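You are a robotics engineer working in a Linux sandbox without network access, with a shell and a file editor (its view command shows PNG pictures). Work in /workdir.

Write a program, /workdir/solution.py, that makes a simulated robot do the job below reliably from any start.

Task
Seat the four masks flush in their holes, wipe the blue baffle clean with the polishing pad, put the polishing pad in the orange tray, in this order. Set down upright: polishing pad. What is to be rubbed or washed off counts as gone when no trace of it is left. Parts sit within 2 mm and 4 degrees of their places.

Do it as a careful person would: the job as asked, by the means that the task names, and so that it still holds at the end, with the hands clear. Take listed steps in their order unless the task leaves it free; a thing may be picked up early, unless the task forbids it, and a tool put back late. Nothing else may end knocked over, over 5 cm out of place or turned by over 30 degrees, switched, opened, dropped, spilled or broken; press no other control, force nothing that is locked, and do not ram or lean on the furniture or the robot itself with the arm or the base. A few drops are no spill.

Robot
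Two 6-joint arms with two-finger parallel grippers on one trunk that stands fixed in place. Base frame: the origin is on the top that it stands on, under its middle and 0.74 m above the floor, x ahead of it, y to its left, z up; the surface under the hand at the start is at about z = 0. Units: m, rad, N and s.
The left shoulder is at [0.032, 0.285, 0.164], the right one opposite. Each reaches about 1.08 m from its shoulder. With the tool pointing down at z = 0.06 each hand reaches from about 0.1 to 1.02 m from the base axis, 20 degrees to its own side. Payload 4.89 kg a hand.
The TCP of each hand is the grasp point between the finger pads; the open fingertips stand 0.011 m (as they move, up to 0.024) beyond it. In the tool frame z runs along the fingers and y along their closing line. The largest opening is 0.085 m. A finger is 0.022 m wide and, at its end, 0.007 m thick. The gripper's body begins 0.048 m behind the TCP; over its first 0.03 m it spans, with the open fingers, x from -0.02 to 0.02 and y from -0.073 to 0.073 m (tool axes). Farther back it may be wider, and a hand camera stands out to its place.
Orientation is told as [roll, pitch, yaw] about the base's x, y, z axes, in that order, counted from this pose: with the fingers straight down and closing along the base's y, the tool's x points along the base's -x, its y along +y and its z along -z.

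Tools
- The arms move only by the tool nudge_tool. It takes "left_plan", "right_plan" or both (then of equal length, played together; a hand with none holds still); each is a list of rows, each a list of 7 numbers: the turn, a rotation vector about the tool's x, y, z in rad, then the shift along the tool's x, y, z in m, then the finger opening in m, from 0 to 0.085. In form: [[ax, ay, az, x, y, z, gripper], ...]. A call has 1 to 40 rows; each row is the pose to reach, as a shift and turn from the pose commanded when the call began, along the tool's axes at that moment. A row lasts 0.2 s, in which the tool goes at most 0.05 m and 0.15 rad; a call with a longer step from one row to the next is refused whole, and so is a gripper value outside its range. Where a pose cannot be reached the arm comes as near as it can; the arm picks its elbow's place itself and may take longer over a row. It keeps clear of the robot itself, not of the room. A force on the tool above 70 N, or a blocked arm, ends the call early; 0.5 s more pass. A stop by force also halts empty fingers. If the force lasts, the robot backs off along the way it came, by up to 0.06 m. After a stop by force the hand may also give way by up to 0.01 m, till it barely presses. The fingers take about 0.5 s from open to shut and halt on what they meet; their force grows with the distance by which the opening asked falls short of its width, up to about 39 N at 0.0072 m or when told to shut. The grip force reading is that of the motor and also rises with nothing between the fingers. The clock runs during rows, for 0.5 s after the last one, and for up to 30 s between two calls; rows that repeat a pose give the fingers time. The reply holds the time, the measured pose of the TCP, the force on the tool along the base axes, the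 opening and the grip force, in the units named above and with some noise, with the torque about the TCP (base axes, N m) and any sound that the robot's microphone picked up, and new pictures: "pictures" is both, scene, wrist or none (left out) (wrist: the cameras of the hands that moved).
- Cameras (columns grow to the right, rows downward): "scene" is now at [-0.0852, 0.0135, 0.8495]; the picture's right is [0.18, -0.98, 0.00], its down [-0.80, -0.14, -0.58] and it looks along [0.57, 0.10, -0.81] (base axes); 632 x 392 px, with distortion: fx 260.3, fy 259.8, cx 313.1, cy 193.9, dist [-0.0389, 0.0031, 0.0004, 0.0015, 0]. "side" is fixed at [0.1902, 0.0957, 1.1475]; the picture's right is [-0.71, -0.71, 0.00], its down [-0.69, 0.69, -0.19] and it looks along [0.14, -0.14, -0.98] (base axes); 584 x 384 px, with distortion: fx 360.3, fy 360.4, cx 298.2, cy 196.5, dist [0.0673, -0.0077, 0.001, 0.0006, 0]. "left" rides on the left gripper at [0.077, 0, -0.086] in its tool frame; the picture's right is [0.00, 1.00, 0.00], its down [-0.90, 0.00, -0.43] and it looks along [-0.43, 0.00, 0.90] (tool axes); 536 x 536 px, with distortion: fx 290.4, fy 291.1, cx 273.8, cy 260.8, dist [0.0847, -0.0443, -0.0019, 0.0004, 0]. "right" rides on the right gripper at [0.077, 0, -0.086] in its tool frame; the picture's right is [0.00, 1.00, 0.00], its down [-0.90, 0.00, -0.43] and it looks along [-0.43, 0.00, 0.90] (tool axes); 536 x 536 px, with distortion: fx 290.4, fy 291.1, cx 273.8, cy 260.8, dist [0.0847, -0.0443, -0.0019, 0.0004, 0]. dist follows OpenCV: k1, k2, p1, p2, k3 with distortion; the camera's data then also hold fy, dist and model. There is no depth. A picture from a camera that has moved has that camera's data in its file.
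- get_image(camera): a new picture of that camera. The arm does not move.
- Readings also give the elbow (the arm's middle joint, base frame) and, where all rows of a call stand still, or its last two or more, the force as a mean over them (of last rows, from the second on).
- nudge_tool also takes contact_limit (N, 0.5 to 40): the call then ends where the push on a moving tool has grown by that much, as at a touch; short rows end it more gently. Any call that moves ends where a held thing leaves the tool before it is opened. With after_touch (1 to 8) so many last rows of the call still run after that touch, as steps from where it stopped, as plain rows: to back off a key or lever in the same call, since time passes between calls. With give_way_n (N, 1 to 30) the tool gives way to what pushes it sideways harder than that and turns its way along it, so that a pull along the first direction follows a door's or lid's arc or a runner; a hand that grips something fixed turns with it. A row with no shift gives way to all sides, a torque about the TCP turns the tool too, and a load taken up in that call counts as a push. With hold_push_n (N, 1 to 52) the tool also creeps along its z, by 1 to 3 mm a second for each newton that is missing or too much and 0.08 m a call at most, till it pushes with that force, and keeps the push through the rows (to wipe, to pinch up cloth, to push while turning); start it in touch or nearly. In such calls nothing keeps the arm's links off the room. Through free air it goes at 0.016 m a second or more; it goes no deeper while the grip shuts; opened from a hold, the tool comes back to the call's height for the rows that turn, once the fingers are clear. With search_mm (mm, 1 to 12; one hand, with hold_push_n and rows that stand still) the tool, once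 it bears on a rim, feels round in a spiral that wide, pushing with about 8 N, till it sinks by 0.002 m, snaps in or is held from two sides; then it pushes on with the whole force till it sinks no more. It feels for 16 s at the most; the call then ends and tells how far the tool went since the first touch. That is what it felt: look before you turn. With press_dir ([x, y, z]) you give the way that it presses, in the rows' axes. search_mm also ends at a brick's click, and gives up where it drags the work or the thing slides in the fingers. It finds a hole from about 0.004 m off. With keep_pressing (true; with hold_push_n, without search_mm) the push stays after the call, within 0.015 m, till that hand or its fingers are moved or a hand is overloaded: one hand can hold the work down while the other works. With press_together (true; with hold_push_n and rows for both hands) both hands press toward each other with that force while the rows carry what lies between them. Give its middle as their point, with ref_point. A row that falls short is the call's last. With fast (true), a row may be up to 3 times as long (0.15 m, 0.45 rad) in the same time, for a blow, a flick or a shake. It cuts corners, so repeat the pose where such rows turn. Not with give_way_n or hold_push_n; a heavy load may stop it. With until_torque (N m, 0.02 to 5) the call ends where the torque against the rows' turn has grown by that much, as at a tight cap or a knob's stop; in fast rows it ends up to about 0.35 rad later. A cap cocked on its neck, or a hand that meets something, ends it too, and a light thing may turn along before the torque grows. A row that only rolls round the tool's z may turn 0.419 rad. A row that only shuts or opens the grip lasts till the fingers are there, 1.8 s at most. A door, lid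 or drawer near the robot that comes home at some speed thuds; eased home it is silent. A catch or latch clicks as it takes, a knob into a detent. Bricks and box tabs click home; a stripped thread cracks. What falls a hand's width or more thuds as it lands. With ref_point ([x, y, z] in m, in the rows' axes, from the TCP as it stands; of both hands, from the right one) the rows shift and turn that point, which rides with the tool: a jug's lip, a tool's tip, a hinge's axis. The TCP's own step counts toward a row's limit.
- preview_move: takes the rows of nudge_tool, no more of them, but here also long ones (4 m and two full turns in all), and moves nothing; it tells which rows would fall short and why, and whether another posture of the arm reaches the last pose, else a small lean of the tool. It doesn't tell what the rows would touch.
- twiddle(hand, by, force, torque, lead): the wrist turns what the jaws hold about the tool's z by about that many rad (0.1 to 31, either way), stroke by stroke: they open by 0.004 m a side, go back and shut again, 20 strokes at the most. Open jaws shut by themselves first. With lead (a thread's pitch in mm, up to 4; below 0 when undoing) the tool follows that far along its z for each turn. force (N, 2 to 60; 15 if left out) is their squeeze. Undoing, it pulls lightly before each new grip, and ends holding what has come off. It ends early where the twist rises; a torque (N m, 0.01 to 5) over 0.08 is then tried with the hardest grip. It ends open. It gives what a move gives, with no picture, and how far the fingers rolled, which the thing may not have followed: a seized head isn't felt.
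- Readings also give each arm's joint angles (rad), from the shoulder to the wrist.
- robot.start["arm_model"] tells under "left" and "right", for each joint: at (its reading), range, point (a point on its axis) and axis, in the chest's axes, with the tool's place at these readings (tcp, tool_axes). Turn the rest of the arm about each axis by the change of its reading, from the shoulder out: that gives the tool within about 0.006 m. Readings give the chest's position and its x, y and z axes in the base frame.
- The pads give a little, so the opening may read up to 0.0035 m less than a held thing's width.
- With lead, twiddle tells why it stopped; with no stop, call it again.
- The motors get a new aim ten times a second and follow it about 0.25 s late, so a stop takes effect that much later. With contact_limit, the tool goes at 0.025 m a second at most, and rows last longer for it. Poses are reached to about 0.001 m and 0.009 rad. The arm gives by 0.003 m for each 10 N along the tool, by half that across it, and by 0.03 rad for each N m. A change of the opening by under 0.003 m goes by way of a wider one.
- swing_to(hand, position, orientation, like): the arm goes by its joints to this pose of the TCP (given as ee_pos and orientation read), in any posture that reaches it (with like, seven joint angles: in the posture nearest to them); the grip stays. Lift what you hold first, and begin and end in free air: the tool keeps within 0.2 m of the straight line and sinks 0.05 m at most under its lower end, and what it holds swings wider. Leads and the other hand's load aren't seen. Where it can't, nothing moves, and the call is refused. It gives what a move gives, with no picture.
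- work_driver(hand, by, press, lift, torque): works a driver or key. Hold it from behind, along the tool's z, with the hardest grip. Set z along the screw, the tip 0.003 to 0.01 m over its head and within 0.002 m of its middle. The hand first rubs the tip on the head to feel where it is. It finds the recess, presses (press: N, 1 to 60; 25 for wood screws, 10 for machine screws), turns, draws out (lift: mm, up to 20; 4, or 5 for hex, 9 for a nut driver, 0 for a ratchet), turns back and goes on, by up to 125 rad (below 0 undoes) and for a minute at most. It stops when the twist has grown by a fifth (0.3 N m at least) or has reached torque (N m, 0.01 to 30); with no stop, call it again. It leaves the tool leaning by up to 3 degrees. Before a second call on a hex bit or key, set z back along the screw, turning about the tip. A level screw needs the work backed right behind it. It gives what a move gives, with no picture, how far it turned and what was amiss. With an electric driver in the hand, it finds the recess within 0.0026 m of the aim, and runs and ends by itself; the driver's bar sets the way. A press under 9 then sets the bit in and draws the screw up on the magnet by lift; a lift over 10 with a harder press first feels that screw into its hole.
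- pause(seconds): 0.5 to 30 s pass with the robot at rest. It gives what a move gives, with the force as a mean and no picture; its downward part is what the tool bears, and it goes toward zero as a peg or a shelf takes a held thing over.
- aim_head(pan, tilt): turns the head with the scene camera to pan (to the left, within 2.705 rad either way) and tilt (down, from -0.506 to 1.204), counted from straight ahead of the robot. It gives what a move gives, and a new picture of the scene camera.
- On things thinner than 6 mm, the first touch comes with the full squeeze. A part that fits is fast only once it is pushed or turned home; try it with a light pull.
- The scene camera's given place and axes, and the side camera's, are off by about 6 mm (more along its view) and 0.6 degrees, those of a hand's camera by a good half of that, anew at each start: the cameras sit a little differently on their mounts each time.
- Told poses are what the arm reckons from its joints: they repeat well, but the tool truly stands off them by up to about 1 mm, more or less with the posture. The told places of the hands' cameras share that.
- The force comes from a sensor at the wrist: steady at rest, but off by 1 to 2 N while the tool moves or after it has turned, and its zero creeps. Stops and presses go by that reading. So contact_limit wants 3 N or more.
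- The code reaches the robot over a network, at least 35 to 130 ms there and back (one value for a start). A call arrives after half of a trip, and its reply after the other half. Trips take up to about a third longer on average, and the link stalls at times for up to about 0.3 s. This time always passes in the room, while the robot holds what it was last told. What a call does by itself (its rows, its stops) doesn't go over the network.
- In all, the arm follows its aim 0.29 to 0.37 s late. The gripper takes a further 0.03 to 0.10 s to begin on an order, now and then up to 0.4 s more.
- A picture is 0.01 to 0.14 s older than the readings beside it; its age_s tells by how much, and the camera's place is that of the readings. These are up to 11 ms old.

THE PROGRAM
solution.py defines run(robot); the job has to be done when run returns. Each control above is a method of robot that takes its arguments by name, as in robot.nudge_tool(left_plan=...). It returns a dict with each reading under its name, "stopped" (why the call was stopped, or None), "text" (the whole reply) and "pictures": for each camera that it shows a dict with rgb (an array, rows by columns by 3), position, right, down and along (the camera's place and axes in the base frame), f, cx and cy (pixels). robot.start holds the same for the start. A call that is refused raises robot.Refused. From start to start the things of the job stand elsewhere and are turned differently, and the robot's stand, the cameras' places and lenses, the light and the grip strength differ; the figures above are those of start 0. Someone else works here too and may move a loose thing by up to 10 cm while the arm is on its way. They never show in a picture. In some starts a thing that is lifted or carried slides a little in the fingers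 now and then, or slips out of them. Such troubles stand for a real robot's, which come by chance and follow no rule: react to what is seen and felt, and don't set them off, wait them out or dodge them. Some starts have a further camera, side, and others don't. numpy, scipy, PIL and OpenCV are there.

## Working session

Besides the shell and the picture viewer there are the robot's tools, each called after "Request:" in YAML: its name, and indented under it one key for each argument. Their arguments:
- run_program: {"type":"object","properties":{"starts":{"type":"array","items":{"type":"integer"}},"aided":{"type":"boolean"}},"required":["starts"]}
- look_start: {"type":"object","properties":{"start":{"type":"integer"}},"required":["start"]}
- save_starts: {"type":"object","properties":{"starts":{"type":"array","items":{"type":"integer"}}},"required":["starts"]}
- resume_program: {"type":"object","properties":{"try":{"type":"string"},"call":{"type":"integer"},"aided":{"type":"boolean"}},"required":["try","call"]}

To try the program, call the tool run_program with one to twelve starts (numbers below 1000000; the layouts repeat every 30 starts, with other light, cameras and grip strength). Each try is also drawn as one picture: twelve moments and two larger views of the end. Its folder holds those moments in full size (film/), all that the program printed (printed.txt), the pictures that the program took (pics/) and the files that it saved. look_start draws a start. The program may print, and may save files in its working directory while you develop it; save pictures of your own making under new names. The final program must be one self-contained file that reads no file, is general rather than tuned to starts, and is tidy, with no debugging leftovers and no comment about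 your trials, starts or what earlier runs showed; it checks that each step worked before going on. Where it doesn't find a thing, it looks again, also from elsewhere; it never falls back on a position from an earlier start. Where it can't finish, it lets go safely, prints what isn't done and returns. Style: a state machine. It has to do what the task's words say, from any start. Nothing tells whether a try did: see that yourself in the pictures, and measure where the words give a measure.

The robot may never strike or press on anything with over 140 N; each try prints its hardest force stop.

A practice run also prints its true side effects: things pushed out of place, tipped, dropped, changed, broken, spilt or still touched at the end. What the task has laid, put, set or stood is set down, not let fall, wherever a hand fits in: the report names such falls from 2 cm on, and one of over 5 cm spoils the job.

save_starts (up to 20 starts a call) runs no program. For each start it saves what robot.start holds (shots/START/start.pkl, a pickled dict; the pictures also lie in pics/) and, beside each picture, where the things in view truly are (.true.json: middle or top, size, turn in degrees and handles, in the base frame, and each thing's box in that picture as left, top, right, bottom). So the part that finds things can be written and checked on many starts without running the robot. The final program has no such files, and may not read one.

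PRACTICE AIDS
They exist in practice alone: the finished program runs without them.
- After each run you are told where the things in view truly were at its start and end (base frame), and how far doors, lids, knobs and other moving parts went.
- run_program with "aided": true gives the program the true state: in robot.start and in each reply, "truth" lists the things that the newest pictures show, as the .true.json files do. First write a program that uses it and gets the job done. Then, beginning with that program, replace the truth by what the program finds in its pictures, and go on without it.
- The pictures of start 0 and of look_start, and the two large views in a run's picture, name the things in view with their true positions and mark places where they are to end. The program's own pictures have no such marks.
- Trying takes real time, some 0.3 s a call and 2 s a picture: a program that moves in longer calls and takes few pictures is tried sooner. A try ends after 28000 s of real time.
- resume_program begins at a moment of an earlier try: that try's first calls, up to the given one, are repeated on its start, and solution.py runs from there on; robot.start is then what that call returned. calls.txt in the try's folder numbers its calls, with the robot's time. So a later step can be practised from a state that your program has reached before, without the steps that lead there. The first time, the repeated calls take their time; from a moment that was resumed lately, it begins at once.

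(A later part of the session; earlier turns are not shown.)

```bash
cd /workdir && cat src/b_vision.py
```

```text
# ---------------------------------------------------------------- seeing

# How far the six numbers of a thing's pose may be off before a fit.
FLAT = np.array([0.01, 0.01, 0.0005, 0.3, 0.003, 0.003])
ASKEW = np.array([0.01, 0.01, 0.006, 0.3, 0.15, 0.15])
STEADY = np.array([0.002, 0.0006, 0.0002, 0.1, 0.003, 0.003])
SLID = np.array([0.005, 0.0006, 0.004, 0.2, 0.005, 0.12])


class Grid:
    """A level sheet of sample points; rows run along its own x, columns along its own y."""

    def __init__(self, middle, half, z, step, yaw=0.0):
        self.step, self.z = step, z
        ticks = [np.arange(-h, h + step / 2, step) for h in np.broadcast_to(half, 2)]
        self.local = np.stack(np.meshgrid(*ticks, indexing="ij"), axis=-1)
        self.xy = turned(self.local, yaw) + np.asarray(middle)[:2]
        self.points = np.dstack([self.xy, np.full(self.xy.shape[:2], z)])

    def covered_by(self, thing, margin):
        local = turned(self.xy - thing.pose[:2], -thing.pose[3])
        points, normals = sampled(thing.shape.outline, 32)
        return (local @ normals[:, :2].T - (points * normals).sum(axis=1)).max(axis=2) < margin


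class Camera:
    """What has been learnt of a hand camera: its mount's error and the bench's colour in it."""

    def __init__(self):
        self.mount = np.zeros(6)
        self.white = None

    def balanced(self, rgb):
        rgb = rgb.astype(np.float32) + 1
        if self.white is None:
            pixels = cv2.GaussianBlur(rgb, (0, 0), 2)[:len(rgb) * 5 // 9].reshape(-1, 3)
            light = pixels[pixels.min(axis=1) >= np.percentile(pixels.min(axis=1), 45)]
            level = light.mean(axis=1, keepdims=True)
            self.white = np.median(light / level, axis=0) * np.median(level)
        return rgb / self.white


class View:
    """One picture of a hand camera, with its geometry and its colours."""

    def __init__(self, picture, camera, blinds):
        self.camera = camera
        self.rgb = camera.balanced(picture["rgb"])
        self.told_origin = np.array(picture["position"], float)
        self.told_axes = Rotation.from_matrix(
            np.c_[picture["right"], picture["down"], picture["along"]]).as_matrix()
        self.focal = np.array([picture["f"], picture.get("fy", picture["f"])])
        self.centre = np.array([picture["cx"], picture["cy"]])
        self.dist = picture.get("dist", np.zeros(5))
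        self.free = np.zeros(self.rgb.shape[:2], np.uint8)
        self.free[2:-2, 2:-2] = 1
        for points in blinds:
            self.hide(points)

    @property
    def origin(self):
        return self.told_origin + self.told_axes @ self.camera.mount[:3]

    def project(self, points):
        axes = self.told_axes @ cv2.Rodrigues(self.camera.mount[3:])[0]
        local = (points - self.origin) @ axes
        depth = np.maximum(local[..., 2], 1e-3)
        x, y = local[..., 0] / depth, local[..., 1] / depth
        k1, k2, p1, p2, k3 = self.dist
        inside = x * x + y * y < 2.0
        r2 = np.minimum(x * x + y * y, 2.0)
        gain = 1 + r2 * (k1 + r2 * (k2 + r2 * k3))
        u = x * gain + inside * (2 * p1 * x * y + p2 * (r2 + 2 * x * x))
        v = y * gain + inside * (2 * p2 * x * y + p1 * (r2 + 2 * y * y))
        return np.stack([u, v], axis=-1) * self.focal + self.centre

    def hull(self, points):
        return cv2.convexHull(np.clip(self.project(points), -9000, 9000).round().astype(np.int32))

    def hide(self, points):
        """Marks what lies behind a convex body as not seen."""
        cv2.fillConvexPoly(self.free, self.hull(points), 0)

    @staticmethod
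    def pick(image, pixels):
        pixels = np.clip(pixels, -9000, 9000).astype(np.float32)
        return cv2.remap(image.astype(np.float32), pixels[..., 0], pixels[..., 1], cv2.INTER_LINEAR)

    def at(self, image, points):
        return self.pick(image, self.project(points)[None])[0]

    def sees(self, points):
        return self.at(self.free, points) > 0.99

    def flatten(self, image, grid):
        """The image as it lies on the grid, and where the grid is seen."""
        pixels = self.project(grid.points)
        return self.pick(image, pixels), self.pick(self.free, pixels) > 0.99

    def shadow(self, points, grid):
        """The part of the grid that is in line with a convex body."""
        image = cv2.fillConvexPoly(np.zeros_like(self.free), self.hull(points), 1)
        return self.pick(image, self.project(grid.points)) > 0.5

    @cached_property
    def tones(self):
        """Redness, yellowness and brightness, all against the bench."""
        soft = cv2.GaussianBlur(self.rgb, (0, 0), 1.0)
        red, green, blue = np.moveaxis(np.log(soft), 2, 0)
        return red - green, green - blue, soft.max(axis=2)

    def likeness(self, colour):
        red, yellow, bright = self.tones
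        if colour == "wood":
            wood = (red > 0.055) & (red < 0.36) & (yellow > 0.02) & (yellow < 0.5) & (bright > 0.3)
            dull = (red + yellow > 0.3) & (yellow < 0.25) & (bright < 0.75)
            return wood * (1 - 0.5 * dull)
        if colour == "knob":
            return (red > 0.17) & (red < 0.38) & (yellow > 0.21) & (yellow < 0.55)
        if colour == "black":
            return np.interp(bright, (0.4, 0.6), (1, 0)) * (np.abs(red + yellow) < 0.45)
        if colour == "plate":
            return self.likeness("wood") * ~self.likeness("knob")
        if colour == "handle":
            return (bright < 0.6) & (np.abs(red + yellow + 0.1) < 0.22)
        if colour == "wool":
            return (red > 0.02) & (yellow > 0.1) & (yellow > 1.7 * red)
        if colour == "orange":
            return (red > 0.36) & (yellow > 0.3)
        if colour == "blue":
            return (red < -0.05) & (yellow < -0.25)
        return (red + yellow > 0.15) | (bright < 0.45) & (yellow > -0.25)     # an open hole

    @cached_property
    def signals(self):
        """For each kind of edge an image that steps up, going outward, and the least step."""
        red, _, blue = np.moveaxis(self.rgb, 2, 0)
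        return {"rim": (blue - red, 0.04),
                "wood": (np.dstack([1.7 * self.rgb.mean(axis=2), 2 * (red - blue)]), 0.025),
                "knob": (np.minimum(-self.tones[0] - self.tones[1], 0.0), 0.025),
                "black": (np.minimum(self.rgb.max(axis=2), 0.7), 0.04)}

    def edges(self, kind, points, normals, reach):
        """The innermost clear edge within reach (px) of each point: seen, found, pixel, normal."""
        image, least = self.signals[kind]
        pixels = self.project(points)
        along = self.project(points + 1e-4 * np.cross(UP, normals)) - pixels
        across = np.c_[-along[:, 1], along[:, 0]] / (np.linalg.norm(along, axis=1)[:, None] + 1e-12)
        offsets = np.arange(-reach - 2, reach + 2.01, 0.25)
        scan = pixels[:, None] + offsets[None, :, None] * across[:, None]
        aside = np.c_[across[:, 1], -across[:, 0]][:, None]
        profile = np.atleast_3d(sum(self.pick(image, scan + k * aside) for k in (-1, 0, 1)) / 3)
        slope = 4 * ndimage.gaussian_filter1d(profile, 3, axis=1, order=1)
        slope = np.linalg.norm(slope, axis=2) if slope.shape[2] > 1 else slope[..., 0]
        free = ndimage.minimum_filter1d(self.pick(self.free, scan), 13, axis=1) > 0.99
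        peak = (slope >= np.roll(slope, 1, axis=1)) & (slope > np.roll(slope, -1, axis=1)) & free
        peak &= np.abs(offsets) <= reach
        peak &= slope > np.maximum(least, 0.45 * (slope * peak).max(axis=1, keepdims=True))
        first, rows = peak.argmax(axis=1), np.arange(len(points))
        before, at, after = (slope[rows, first + k] for k in (-1, 0, 1))
        fine = np.clip(0.5 * (before - after) / (before - 2 * at + after - 1e-9), -1, 1)
        seen = free[:, len(offsets) // 2]
        where = pixels + (offsets[first] + 0.25 * fine)[:, None] * across
        return seen, seen & peak.any(axis=1), where, across


def match(grid, like, seen, shape, yaws=None, least_seen=0.6, count=1):
    """The best places for a shape: its colour inside the outline, and none round it."""
    if yaws is None:
        yaws = np.arange(0, shape.period, np.pi / 20) if shape.period else [0.0]
    reach = int((shape.radius + 0.012) / grid.step)
    seen = seen.astype(np.float32)
    best, best_yaw = np.full(like.shape, -1.0), np.zeros(like.shape)
    for yaw in yaws:
        inside = np.zeros((2 * reach + 1,) * 2, np.uint8)
        corners = (turned(shape.outline, yaw)[:, ::-1] / grid.step + reach) * 16
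        cv2.fillConvexPoly(inside, corners.round().astype(np.int32), 1, shift=4)
        away = ndimage.distance_transform_edt(inside == 0) * grid.step
        score, enough = 0.0, True
        for sign, part in ((1, inside), (-1, (away > 0.0015) & (away < 0.009))):
            kernel = (part / part.sum()).astype(np.float32)
            share = cv2.filter2D(seen, -1, kernel, borderType=cv2.BORDER_CONSTANT)
            total = cv2.filter2D(like * seen, -1, kernel, borderType=cv2.BORDER_CONSTANT)
            score = score + sign * total / np.maximum(share, 1e-3)
            enough = enough & (share > least_seen)
        better = enough & (score > best)
        best[better], best_yaw[better] = score[better], yaw
    found = []
    for _ in range(count):
        at = np.unravel_index(cv2.GaussianBlur(best, (0, 0), 0.7).argmax(), best.shape)
        found.append(Thing(shape, np.r_[grid.points[at], best_yaw[at], 0, 0], best[at]))
        best[np.linalg.norm(grid.xy - grid.xy[at], axis=2) < 1.5 * shape.radius] = -1
    return found


def pad_contours(eye):
    """The parts of the pad's rings that stand out against what is behind it."""
    radii, heights = PAD_RINGS.T
    scales = eye[2] / (eye[2] - heights)
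    middles = eye[:2] * (1 - scales[:, None])
    found = []
    for radius, height, scale, middle in zip(radii, heights, scales, middles):
        ways = circle(1.0)
        ways = ways[(cdist(middle + scale * radius * ways, middles) - scales * radii).min(axis=1) > -1e-5]
        found.append((at_height(radius * ways, height), at_height(ways, 0.0)))
    points, normals = map(np.vstack, zip(*found))
    return [("black", points, normals, np.ones(len(points)))]


def contours(shape, pose, eye, swell=0.0):
    """The edges of a thing as seen from eye: kind, points, normals and weights, in its axes."""
    eye = (eye - pose[:3]) @ thing_axes(pose)
    if shape is PAD:
        return pad_contours(eye)
    knob, knob_normals = sampled(shape.knob, 40)
    far = ((eye - knob) * knob_normals).sum(axis=1) < 0
    knob += np.where(far[:, None], (shape.knob_height - 0.0028) * UP, -0.0004 * knob_normals)
    rim, rim_normals = sampled(shape.outline, 96)
    rim += swell * rim_normals
    cast = eye + (knob - eye) * (eye[2] / (eye[2] - knob[:, 2:]))
    hull = cv2.convexHull(cast[:, :2].astype(np.float32) * 1000)
    clear = np.array([cv2.pointPolygonTest(hull, point[:2] * 1000, True) < -2 for point in rim])
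    wall = ((eye - rim) * rim_normals).sum(axis=1) / eye[2] * shape.thickness
    return [("wood", rim[clear], rim_normals[clear], np.where(wall > 0.0005, 0.4, 1.0)[clear]),
            ("knob", knob, knob_normals, np.full(len(knob), 0.6))]


def fit_edges(model, guess, views, slack, reaches, heading=0.0):
    """The pose at which a model lies on the pictures' edges, and the share of it that does.

    slack is how far the guess may be off, in axes turned by heading.
    """
    pose, score = guess, 0.0
    turn = turned(np.eye(2), heading)
    prior = block_diag(turn, np.eye(2), turn) / slack[:, None]
    for reach in reaches:
        marks, weights, visible = [], [], 0
        for view in views:
            for kind, points, normals, weight in model(pose, view.origin):
                seen, found, where, across = view.edges(
                    kind, placed(points, pose), normals @ thing_axes(pose).T, reach)
                marks.append((view, points[found], where[found], across[found]))
                weights = np.r_[weights, weight[found]]
                visible += weight[seen].sum()

        def misses(trial):
            return np.concatenate([((view.project(placed(points, trial)) - where) * across).sum(axis=1)
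                                   for view, points, where, across in marks])

        miss, change = misses(pose), np.zeros(6)
        slopes = np.stack([misses(pose + step) - miss for step in 1e-5 * np.eye(6)], axis=1) / 1e-5
        for _ in range(12):
            trust = weights / np.hypot(1, (miss + slopes @ change) * weights * 5 / reach)
            change = -np.linalg.lstsq(np.vstack([slopes * trust[:, None], prior]),
                                      np.r_[miss * trust, prior @ (pose - guess)], rcond=None)[0]
        pose = pose + change
        score = np.exp(-misses(pose) ** 2 / 1.5) @ weights / max(visible, 15)
    return pose, score


def refine(thing, views, slack, reaches=(6, 4, 2.5), heading=0.0):
    model = partial(contours, thing.shape)
    return Thing(thing.shape, *fit_edges(model, thing.pose, views, slack, reaches, heading))


def best_fit(thing, views, plain, odd, starts, heading=0.0):
    """Fits a thing as it is expected to be, unless a looser fit from a start is clearly better."""
    def merit(fit):
        off = fit.pose - thing.pose
        return fit.score - 0.03 - min(10 * abs(off[2]) + 0.8 * np.hypot(*off[4:]), 0.15)

    expected = refine(thing, views, plain, heading=heading)
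    if expected.score > 0.85:
        return expected
    other = max((refine(Thing(thing.shape, thing.pose + start), views, odd, (10, 6, 4, 2.5), heading)
                 for start in starts), key=merit)
    return other if merit(other) > expected.score else expected


def fit_lying(thing, views):
    """A thing lies flat on its floor, or else leans on something."""
    starts = [np.r_[0, 0, 0, 0, tilt] for tilt in ((0, 0), (0.35, 0), (-0.35, 0), (0, 0.35), (0, -0.35))]
    return best_fit(thing, views, FLAT, ASKEW, starts)


def fit_held(thing, view, heading):
    """A thing sits in the fingers as it did, or else has slid and pitched between them."""
    starts = [np.r_[-drop * UP, 0, 0, 0] for drop in np.arange(0, 0.7 * thing.shape.knob_height, 0.006)]
    return best_fit(thing, [view], STEADY, SLID, starts, heading)


def fit_seated(hole, views):
    """A mask in its hole, where the thin gap round it may blur its edge outward."""
    fits = [fit_edges(partial(contours, hole.shape, swell=swell), hole.pose, views, ASKEW, (6, 4, 2.5))
            for swell in (0.0, 0.00025, 0.0005, 0.00075)]
    return Thing(hole.shape, *max(fits, key=lambda fit: fit[1]))


def has_knob(view, thing):
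    """Whether the knob's colour shows where the top of the knob should be."""
    top = placed(at_height(0.6 * sampled(thing.shape.knob, 24)[0][:, :2], thing.shape.knob_height),
                 thing.pose)
    colour = "handle" if thing.shape is PAD else "knob"
    return view.at(view.likeness(colour), top).mean() > 0.35


def fit_fallen(view, shape, near):
    """The best fit of a thing on its side near a point of its floor, by its two colours."""
    tilt, height, colours = FALLEN[shape]
    grid = Grid(near, 0.075, near[2], 0.0015)
    knob_like, plate_like = (view.flatten(view.likeness(colour), grid)[0] for colour in colours)
    bodies = [np.vstack([at_height(outline, 0.0), at_height(outline, z)])
              for outline, z in ((shape.knob, shape.knob_height), (shape.outline, -shape.thickness))]
    fits = []
    for yaw in np.radians(np.arange(0, 360, 7.5)):
        pose = np.r_[near + height * UP, yaw, turned([tilt, 0.0], yaw)]
        knob, plate = (view.shadow(placed(body, pose), grid) for body in bodies)
        around = ndimage.binary_dilation(knob | plate, iterations=5) & ~(knob | plate)
        terms = ((0.4 * knob_like, knob & ~plate), (0.6 * plate_like, plate & ~knob),
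                 (-0.4 * knob_like - plate_like, around))
        score = sum(cv2.filter2D(like, -1, part / max(part.sum(), 1), borderType=cv2.BORDER_CONSTANT)
                    for like, part in terms)
        fits.append(Thing(shape, np.r_[grid.xy.reshape(-1, 2)[score.argmax()], pose[2:]], score.max()))
    return max(fits, key=lambda fit: fit.score)


def find_baffle(view):
    """The largest blue patch as x, y and yaw, and whether it has the baffle's size."""
    grid = Grid(view.origin, 0.5, BAFFLE_TOP, 0.002)
    like, seen = view.flatten(view.likeness("blue"), grid)
    labels, count = ndimage.label(ndimage.binary_opening((like > 0.5) & seen))
    if not count:
        return None, False
    patch = labels == np.bincount(labels.ravel())[1:].argmax() + 1
    middle, size, angle = cv2.minAreaRect(grid.xy[patch].astype(np.float32) * 1000)
    yaw = wrapped(np.radians(angle) + np.pi / 2 * (size[0] > size[1]), np.pi)
    whole = np.abs(np.sort(size) / 1000 - BAFFLE_SIZE).max() < 0.03
    return np.r_[np.array(middle) / 1000, yaw], whole


def find_holes(view, baffle):
    """One hole for each mask, in the order of MASKS; None unless all are there."""
    grid = Grid(baffle, 0.26, BAFFLE_TOP, 0.0015)
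    like, seen = view.flatten(view.likeness("hole"), grid)
    seen &= (np.abs(turned(grid.local, -baffle[2])) < BAFFLE_SIZE / 2).all(axis=2)
    holes = [hole for shape, count in Counter(MASKS).items()
             for hole in match(grid, like, seen, shape, count=count)]
    return holes if min(hole.score for hole in holes) > 0.6 else None


def rims_of(holes, margin):
    return tuple(map(np.vstack, zip(*(hole.rim(int(1500 * hole.shape.radius), margin) for hole in holes))))


def fit_rims(holes, guess, views, reaches):
    """The pose that takes the holes from where they were measured to where they show, and a score."""
    points, normals = rims_of(holes, HOLE_PLAY)
    rims = [("rim", points, normals, np.ones(len(points)))]
    return fit_edges(lambda pose, eye: rims, guess, views, FLAT, reaches)


def calibrate(views, holes):
    """Fits the camera's mount and the holes' places to the rims in several views.

    Returns the holes, and the score of the one that fits worst.
    """
    camera = views[0].camera
    start = np.r_[np.zeros(6), BAFFLE_TOP, HOLE_PLAY, np.ravel([h.pose[[0, 1, 3]] for h in holes])]
    slack = np.r_[[0.005] * 3, [0.008] * 3, 0.005, 0.0002, [0.02, 0.02, 0.2] * len(holes)]

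    def moved(values):
        return [Thing(hole.shape, np.array([x, y, values[6], yaw, 0, 0]))
                for hole, (x, y, yaw) in zip(holes, values[8:].reshape(-1, 3))]

    def model(values):
        camera.mount = values[:6].copy()
        return rims_of(moved(values), values[7])

    def misses(values):
        points = model(values)[0]
        return np.concatenate([((view.project(points) - where) * across).sum(axis=1)[found]
                               for view, (_, found, where, across) in zip(views, marks)])

    values = start.copy()
    for reach in (20, 10, 4, 2):
        points, normals = model(values)
        marks = [view.edges("rim", points, normals, reach) for view in views]
        values = least_squares(lambda v: np.r_[misses(v), (v - start) / slack], values,
                               loss="soft_l1", f_scale=reach / 5, x_scale=slack, max_nfev=30).x
    holes = moved(values)
    camera.mount = values[:6].copy()
    return holes, min(fit_rims([hole], np.zeros(6), views, (2,))[1] for hole in holes)


def find_shift(view, holes, baffle):
    """The pose that takes the baffle from where it was measured to where it stands, and a score."""
    guesses = [np.zeros(6)]
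    now, whole = find_baffle(view)
    if whole:
        yaw = now[2] - baffle[2]
        guesses.append(np.r_[now[:2] - turned(baffle[:2], yaw), 0, yaw, 0, 0])
    return max((fit_rims(holes, guess, [view], (12, 8, 4, 2)) for guess in guesses),
               key=lambda fit: fit[1])


def is_open(view, hole):
    """Whether the hole's inside is dark against the lacquer round it."""
    outline = sampled(hole.shape.outline, 24)[0]
    middle = placed(np.vstack([share * outline for share in (0.15, 0.35, 0.55)]), hole.pose)
    inside, around = (view.at(view.tones[2], points) for points in (middle, hole.rim(32, 0.005)[0]))
    return np.percentile(inside, 80) < 0.55 * np.median(around)


def find_dirt(views, grid, holes):
    """Where the lacquer is pale from every side (a reflection moves), and where it was seen."""
    pale, looks = np.full(grid.xy.shape[:2], np.inf), np.zeros(grid.xy.shape[:2], int)
    for view in views:
        flat, seen = view.flatten(cv2.GaussianBlur(view.rgb, (0, 0), 0.8), grid)
        lacquer = seen & (view.flatten(view.likeness("blue"), grid)[0] > 0.5)
        if lacquer.any():
            red, _, blue = np.median(flat[lacquer], axis=0)
            pale = np.where(seen, np.minimum(pale, (flat[..., 0] - red) / blue), pale)
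            looks += seen
    judged = looks >= 3
    for hole in holes:
        judged &= ~grid.covered_by(hole, 0.005)
    labels = ndimage.label(judged & (pale > 0.14))[0]
    return (labels > 0) & (np.bincount(labels.ravel())[labels] * grid.step ** 2 > 12e-6), judged
```

```bash
cd /workdir && sed -n 1,400p src/d_job.py
```

```text
# ---------------------------------------------------------------- the job

class State(Enum):
    READY = auto()
    FIND_BAFFLE = auto()
    CALIBRATE = auto()
    CHOOSE = auto()
    LOCATE = auto()
    APPROACH = auto()
    GRIP = auto()
    CHECK_GRIP = auto()
    CARRY = auto()
    ALIGN = auto()
    SEAT = auto()
    CHECK_SEAT = auto()
    WIPE = auto()
    CHECK_WIPE = auto()
    STOW = auto()
    CHECK_STOW = auto()
    CHECK_ALL = auto()
    RECOVER = auto()
    PUT_BACK = auto()
    STAND_UP = auto()
    SURVEY = auto()
    GIVE_UP = auto()
    DONE = auto()


MOST_VISITS = 12                           # of one state within one step of the job
MOST_WIPES = 4
STRIP = -0.045                             # from the baffle's middle to its strip without holes
LOOKOUTS = [(0.24, 0.30), (0.42, 0.33), (0.26, 0.06), (0.2, 0.17), (0.32, 0.46), (0.5, 0.42)]


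class Job:
    """The state machine. Each state is the method of its name and returns the next one."""

    def __init__(self, robot):
        self.link = Link(robot)
        self.arms = [Arm(self.link, "right"), Arm(self.link, "left")]
        self.bench = Bench()
        self.holes = None
        self.filled = self.bench.seated
        self.hole = None                   # number of the hole that is being filled
        self.shape = None                  # what is being fetched
        self.target = None
        self.grasp = None
        self.place_yaw = 0.0
        self.bad_grasps = []
        self.handled = set()               # shapes that have been lifted, and so may have fallen
        self.dirt = None
        self.wipes = 0
        self.clean = False
        self.stowed = False
        self.visits = Counter()

    def run(self):
        state = State.READY
        while state is not State.DONE:
            self.visits[state, self.hole] += 1
            if self.visits[state, self.hole] > MOST_VISITS:
                state = State.GIVE_UP
            try:
                state = getattr(self, state.name.lower())()
            except (Trouble, self.link.robot.Refused) as trouble:
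                print(f"{state.name.lower()}: {trouble}")
                state = State.DONE if state is State.GIVE_UP else State.RECOVER
        self.report()

    @property
    def wiped(self):
        return self.clean or self.wipes >= MOST_WIPES

    def report(self):
        undone = [f"a {shape.name} is not seated" for k, shape in enumerate(MASKS)
                  if k not in self.filled]
        undone += ["the baffle is not wiped clean"] * (not self.clean)
        undone += ["the pad is not upright in the tray"] * (not self.stowed)
        print("Not done: " + "; ".join(undone) if undone else
              "Done: masks seated, baffle clean, pad upright in the tray.")

    # ---- getting about

    def use(self, arm):
        """Sends the other arm home, out of this one's way."""
        if arm is not self.arm:
            self.travel(self.arm.home)
            self.arm = arm

    def arm_near(self, point):
        return min(self.arms, key=lambda arm: apart(arm.base, point) - 0.15 * (arm is self.arm))

    def travel(self, *goals):
        corners = [self.arm.pose]
        for goal in goals:
            leg = self.bench.route(self.arm, corners[-1], goal, keep_lean=bool(self.arm.grip))
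            if leg is None:
                raise Trouble(f"no free way for the {self.arm.name} arm")
            corners += leg[1:]
        path = self.bench.path(self.arm, corners)
        if self.arm.grip:
            self.carry_along(path)
        else:
            self.arm.follow([*path, path[-1], path[-1]])

    def carry_along(self, path):
        """Follows the path, feeling for obstacles.

        The tray is too light to be felt, so its rim is passed in short legs, and the hand
        rises by as much as the load is seen to have slid down in the fingers.
        """
        arm, tray = self.arm, self.known(TRAY)
        limit = TOUCH + TURN_DRIFT * float(np.ptp(path, axis=0)[3:].sum())
        stops = []
        if tray:
            away = cdist([arm.load(pose).pose[:2] for pose in path], tray.rim(48)[0][:, :2]).min(axis=1)
            stops = np.flatnonzero(away[:-1] < self.shape.radius + 0.015)[::2] + 1
        lift = np.zeros(5)
        for number, leg in enumerate(np.split(path, stops)):
            if number:
                height = arm.load().pose[2]
                self.see_load()
                slid = height - arm.load().pose[2]
                lift[2] += slid
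                if slid > 0.003:
                    arm.move(shifted(arm.pose, slid * UP), step=0.006, rest=1)
            if arm.follow(np.vstack([leg, leg[-1], leg[-1]]) + lift, contact_limit=limit):
                raise Trouble(f"the {self.shape.name} met something on its way")

    def see_load(self):
        """Takes a picture, and notes from it how the load now sits in the fingers."""
        view = self.arm.look()
        fit = fit_held(self.arm.load(), view, self.arm.pose[3])
        if fit.score > 0.6:
            self.arm.take(fit)
        return view

    def look_at(self, point, distance, yaw=0.0, lean=GAZE):
        """Takes a picture of the point, from farther off or aslant if the arm needs the room."""
        outward = np.arctan2(*(np.asarray(point)[:2] - self.arm.base[:2])[::-1])
        stances = [(yaw, lean), (yaw, 0.0), *((outward, aslant) for aslant in (0.35, -0.2, 0.55, 0.8))]
        for farther, stance in itertools.product((0.0, 0.06, 0.12, 0.2), stances):
            pose = looking_at(point, distance + farther, *stance)
            gap, depth = self.bench.room(self.arm, pose)
            if (gap > OWN_BODY_GAP + 0.012 and not depth and self.arm.has_sight(pose, point)
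                    and self.bench.route(self.arm, self.arm.pose, pose)):
                self.travel(pose)
                return self.arm.look()
        raise Trouble("no place to look from")

    # ---- keeping track of things

    def detect(self, view, shape):
        """Loose things of that shape in the view, on the bench or on the baffle."""
        found = []
        for floor in (0.0,) if shape is TRAY else (0.0, BAFFLE_TOP):
            height = view.origin[2] - floor
            grid = Grid(view.origin, min(1.1 * height, 0.4), floor + shape.thickness,
                        0.002 if height > 0.2 else 0.0012)
            like, seen = view.flatten(view.likeness(shape.colour), grid)
            for k, hole in enumerate(self.holes):
                if (k in self.filled) == (shape.colour == "wood"):
                    like = like * ~view.shadow(hole.rim(32, 0.002)[0], grid)
            for thing in match(grid, like, seen, shape, count=3):
                over = self.bench.on_baffle(thing.pose, 0.02 if floor else -0.02)
                if thing.score > (0.45 if shape is PAD else 0.55) and over == bool(floor):
                    found.append(thing)
        kept = []
        for thing in sorted(found, key=lambda thing: -thing.score):
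            if any(apart(thing.pose, other.pose) < shape.radius for other in kept):
                continue
            if shape is not TRAY:
                fit = fit_lying(thing, [view])
                if fit.score < 0.56 or not has_knob(view, fit):
                    continue
                thing = Thing(shape, fit.pose, thing.score + fit.score)
            kept.append(thing)
        if shape in self.handled and shape in FALLEN and not any(thing.score > 1.5 for thing in kept):
            return self.detect_fallen(view, shape, 0.6 if kept else 0.52) or kept
        return kept

    def detect_fallen(self, view, shape, least_score):
        """The thing, if it is seen on its side."""
        grid = Grid(view.origin, 0.7 * view.origin[2], PATCH.thickness, 0.002)
        like, seen = view.flatten(np.maximum(*map(view.likeness, FALLEN[shape][2])), grid)
        spots = [patch.pose[:2] for patch in match(grid, like, seen, PATCH, count=6)
                 if patch.score > 0.3 and all(apart(patch.pose, hole.pose) > 0.04 for hole in self.holes)]
        fits = [fit_fallen(view, shape, np.r_[spot, BAFFLE_TOP * self.bench.on_baffle(spot)])
                for spot in spots]
        return sorted((fit for fit in fits if fit.score > least_score), key=lambda fit: fit.score)[-1:]

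    def note(self, view):
        """Brings the list of loose things up to date with a picture; returns those in it."""
        fresh = []
        wanted = {MASKS[k] for k in range(len(MASKS)) if k not in self.filled} | {PAD, TRAY}
        for shape in (WOOFER, TWEETER, PORT, PAD, TRAY):
            if shape in wanted:
                fresh += self.detect(view, shape)
        self.bench.loose = fresh + [old for old in self.bench.loose if not any(
            new.shape is old.shape and apart(new.pose, old.pose) < 0.11 for new in fresh)]
        return fresh

    def forget(self, thing):
        self.bench.loose = [old for old in self.bench.loose if old is not thing]

    def known(self, shape):
        """The loose thing of that shape to deal with first: one that lies on the baffle, if any."""
        return max((thing for thing in self.bench.loose if thing.shape is shape), default=None,
                   key=lambda thing: (self.bench.on_baffle(thing.pose, shape.radius), thing.score))

    def search(self, shape):
        """Looks the bench over, with either hand, until a thing of that shape shows."""
        for arm in sorted(self.arms, key=lambda arm: arm is not self.arm):
            self.use(arm)
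            for x, y in LOOKOUTS:
                self.note(self.look_at([x, arm.side * y, 0.0], 0.4))
                if self.known(shape):
                    return
        raise Trouble(f"the {shape.name} is not to be seen")

    def baffle_point(self, x, y):
        return np.r_[self.bench.baffle[:2] + turned([x, y], self.bench.baffle[2]), BAFFLE_TOP]

    def spare_spot(self, shape):
        """Where a thing is just over the baffle's plain strip, on this arm's side."""
        return self.baffle_point(STRIP, 0.16 * self.arm.side) + (shape.thickness + 0.02) * UP

    def baffle_grid(self):
        return Grid(self.bench.baffle, BAFFLE_SIZE / 2 - 0.006, self.holes[0].pose[2], 0.001,
                    self.bench.baffle[2])

    # ---- states: getting ready

    def ready(self):
        for arm in self.arms:
            arm.move(np.r_[arm.pose[:2], max(arm.pose[2], SAFE_HEIGHT), arm.pose[3:]])
            arm.move(arm.home, step=0.04)
        return State.FIND_BAFFLE

    def find_baffle(self):
        self.use(self.arms[0])
        for spot in ((0.3, 0.0), (0.3, -0.2), (0.35, 0.12), (0.45, 0.0)):
            for _ in range(2):
                view = self.look_at([*spot, 0.0], 0.42)
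                baffle, whole = find_baffle(view)
                self.holes = find_holes(view, baffle) if whole else None
                if self.holes:
                    self.bench.baffle = baffle
                    return State.CALIBRATE
                if baffle is None:
                    break
                spot = baffle[:2]
        raise Trouble("the baffle and its four holes are not to be seen")

    def calibrate(self):
        """Calibrates one hand's camera, and has that hand look over its side of the bench."""
        arm = next(arm for arm in self.arms if arm.holes is None)
        self.use(arm)
        vary = 0.15 * (self.visits[State.CALIBRATE, None] - self.arms.index(arm) - 1)
        views = [self.look_at(self.baffle_point(0.0, arm.side * aside), distance,
                              -arm.side * (yaw + vary), lean)
                 for aside, distance, yaw, lean in (
                     (0.0, 0.33, 0.0, GAZE), (0.1, 0.2, -0.1, 0.4), (-0.1, 0.2, 0.2, 0.4),
                     (0.06, 0.24, 1.2, 0.6), (-0.02, 0.22, 2.2, GAZE))]
        holes, score = calibrate(views, self.holes)
        if score < 0.7:
            arm.camera.mount = np.zeros(6)
            raise Trouble("the views of the holes do not agree")
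        arm.holes = self.holes = holes
        baffle, whole = find_baffle(views[0])
        if whole and self.dirt is None:
            self.bench.baffle = baffle
        dirt = find_dirt(views, self.baffle_grid(), holes)[0]
        self.dirt = dirt if self.dirt is None else dirt & ndimage.binary_dilation(self.dirt, iterations=5)
        x, y = LOOKOUTS[0]
        self.note(self.look_at([x, arm.side * y, 0.0], 0.4))
        return State.CHOOSE

    def choose(self):
        """Picks the next step of the job."""
        if self.holes is None:
            return State.READY
        if any(arm.holes is None for arm in self.arms):
            return State.CALIBRATE
        empty = [k for k in range(len(MASKS)) if k not in self.filled]
        if not empty:
            self.hole, self.shape = None, PAD
            return State.CHECK_ALL if self.wiped and self.stowed else State.LOCATE
        if self.hole not in empty:
            self.shape = MASKS[empty[0]]
            mask = self.known(self.shape)
            source = mask.pose if mask else self.arm.base
            self.hole = max((k for k in empty if MASKS[k] is self.shape),
                            key=lambda k: apart(self.holes[k].pose, source))
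        return State.LOCATE

    # ---- states: picking up

    def locate(self):
        for shape in (PAD, TRAY) if self.shape is PAD else (self.shape,):
            if not self.known(shape):
                self.search(shape)
        thing = self.known(self.shape)
        self.use(self.arm_near(self.known(TRAY if self.shape is PAD else self.shape).pose))
        self.forget(thing)
        aslant = 0.2 * (self.visits[State.LOCATE, self.hole] // 4 % 2)
        fresh = self.note(self.look_at(thing.pose, 0.28, 0.0, GAZE + aslant))
        self.target = min((new for new in fresh if new.shape is self.shape),
                          key=lambda new: apart(new.pose, thing.pose), default=None)
        if self.target is None or apart(self.target.pose, thing.pose) > 0.11:
            return State.SURVEY if self.bench.on_baffle(thing.pose, 0.06) else State.LOCATE
        return State.APPROACH

    @staticmethod
    def grasp_pose(thing, yaw, lean):
        """The fingers round the knob, their tips just clear of the plate."""
        normal = thing_axes(thing.pose)[:, 2]
        slope = np.abs(normal @ hand_axes([0, 0, 0, yaw, lean]))
        height = slope @ [FINGER_HALF, 0.025, TIP_AHEAD] + (0.011 if thing.shape is PAD else 0.0025)
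        point = thing.pose[:3] + height * normal
        if thing.fallen:
            over_floor = FALLEN[thing.shape][1] + height * normal[2]
            along_plate = UP - normal[2] * normal
            point += along_plate / along_plate[2] * max(0.0185 - over_floor, 0.0)
        return np.r_[point, yaw, lean]

    def approach_opening(self, thing, yaw):
        across = turned(thing.shape.knob, thing.pose[3] - yaw)[:, 1]
        return float(np.ptp(across)) + 0.02

    def strain(self, pose):
        """How unwelcome a pose is for want of room; infinite where the arm cannot take it."""
        gap, depth = self.bench.room(self.arm, pose)
        if gap < OWN_BODY_GAP - 0.004:
            return np.inf
        return 40 * max(OWN_BODY_GAP + 0.016 - gap, 0) + 60 * depth

    def place_options(self, thing, grasp):
        """Cost and hand pose for each way of holding the thing, so gripped, level over its place."""
        grip = Grip(thing, grasp)
        spot = self.spare_spot(thing.shape)
        if thing.fallen:
            half_turns = np.arange(-1, 1.1, 0.125 if grip.askew < RIGHTS_ITSELF else 1)
            yaws = grasp[3] - wrapped(thing.pose[3], np.pi) + np.pi * half_turns
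        elif grip.askew > 0.03:
            return []
        elif thing.shape is PAD:
            yaws = -self.arm.side * np.array([0, 0.8, 1.57])
        else:
            spot = self.arm.holes[self.hole].pose
            turn = wrapped(spot[3] - thing.pose[3], thing.shape.period)
            yaws = grasp[3] + turn + (thing.shape.period or 0.5) * np.arange(-2, 3)
        poses = [grip.level_at(spot, yaw) for yaw in yaws]
        return sorted(((self.strain(pose) + 0.15 * abs(pose[3] - grasp[3]) + 6 * grip.askew, pose)
                       for pose in poses), key=lambda option: option[0])

    def grasp_options(self, thing):
        """Cost, grasp and pose over the place for the ways of taking a thing, best first."""
        if thing.shape.has_bar:
            turns = [(thing.pose[3] + k * np.pi / 2 + skew, 1.2 * (k % 2) + 4 * abs(skew))
                     for k in range(-5, 5) for skew in (0, -0.13, 0.13, -0.26, 0.26, -0.45, 0.45)]
        else:
            turns = [(yaw, 0.0) for yaw in np.radians(np.arange(-195, 196, 15))]
        normal = thing_axes(thing.pose)[:2, 2]
        liked_lean = {PAD: 0.0, WOOFER: 0.26}.get(thing.shape, 0.44)
        blocks = self.bench.blocks(without=thing)
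        options = []
        for (yaw, cost), lean in itertools.product(turns, np.radians(
                [-30, -20, 0, 15, 25, 32, 38, 44, 50, 56])):
            roll = abs(turned(normal, -yaw)[1])
            if abs(yaw) > 3.8 or roll > (0.14 if thing.fallen else 0.5):
                continue
            grasp = self.grasp_pose(thing, yaw, lean)
            cost += self.strain(grasp) + 3 * roll
            if cost == np.inf:
                continue
            cost += self.strain(shifted(drawn_back(grasp, 0.03), 0.01 * UP))
            room = self.bench.hand_headroom(self.arm, grasp, self.approach_opening(thing, yaw), blocks, 0.004)
            cost += 400 * max(0.003 - room, 0) + 1.5 * abs(lean - liked_lean) + 1.5 * (lean < 0)
            cost += 0.15 * abs(yaw + 0.4 * self.arm.side)
            cost += 2 * sum(apart(bad, grasp) < 0.02 and np.abs(bad[3:] - grasp[3:]).max() < 0.2
                            for bad in self.bad_grasps)
            options += [(cost + extra, grasp, place)
                        for extra, place in self.place_options(thing, grasp)[:2] if cost + extra < np.inf]
        return sorted(options, key=lambda option: option[0])

    def approach(self):
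        """Brings the open hand up to the thing and sees that it still lies there."""
        arm, thing = self.arm, self.target
        for _, grasp, place in self.grasp_options(thing)[:60]:
            hover = shifted(drawn_back(grasp, 0.05), 0.015 * UP)
            corners = self.bench.route(arm, arm.pose, hover)
            if (corners and self.bench.route(arm, drawn_back(grasp, 0.02), shifted(place, 0.02 * UP), True)
                    and arm.can_follow(stepped([*corners, grasp], 0.04))):
                break
        else:
            raise Trouble(f"the {thing.shape.name} is out of reach")
        self.travel(hover)
        self.grasp, self.place_yaw = grasp, place[3]
```

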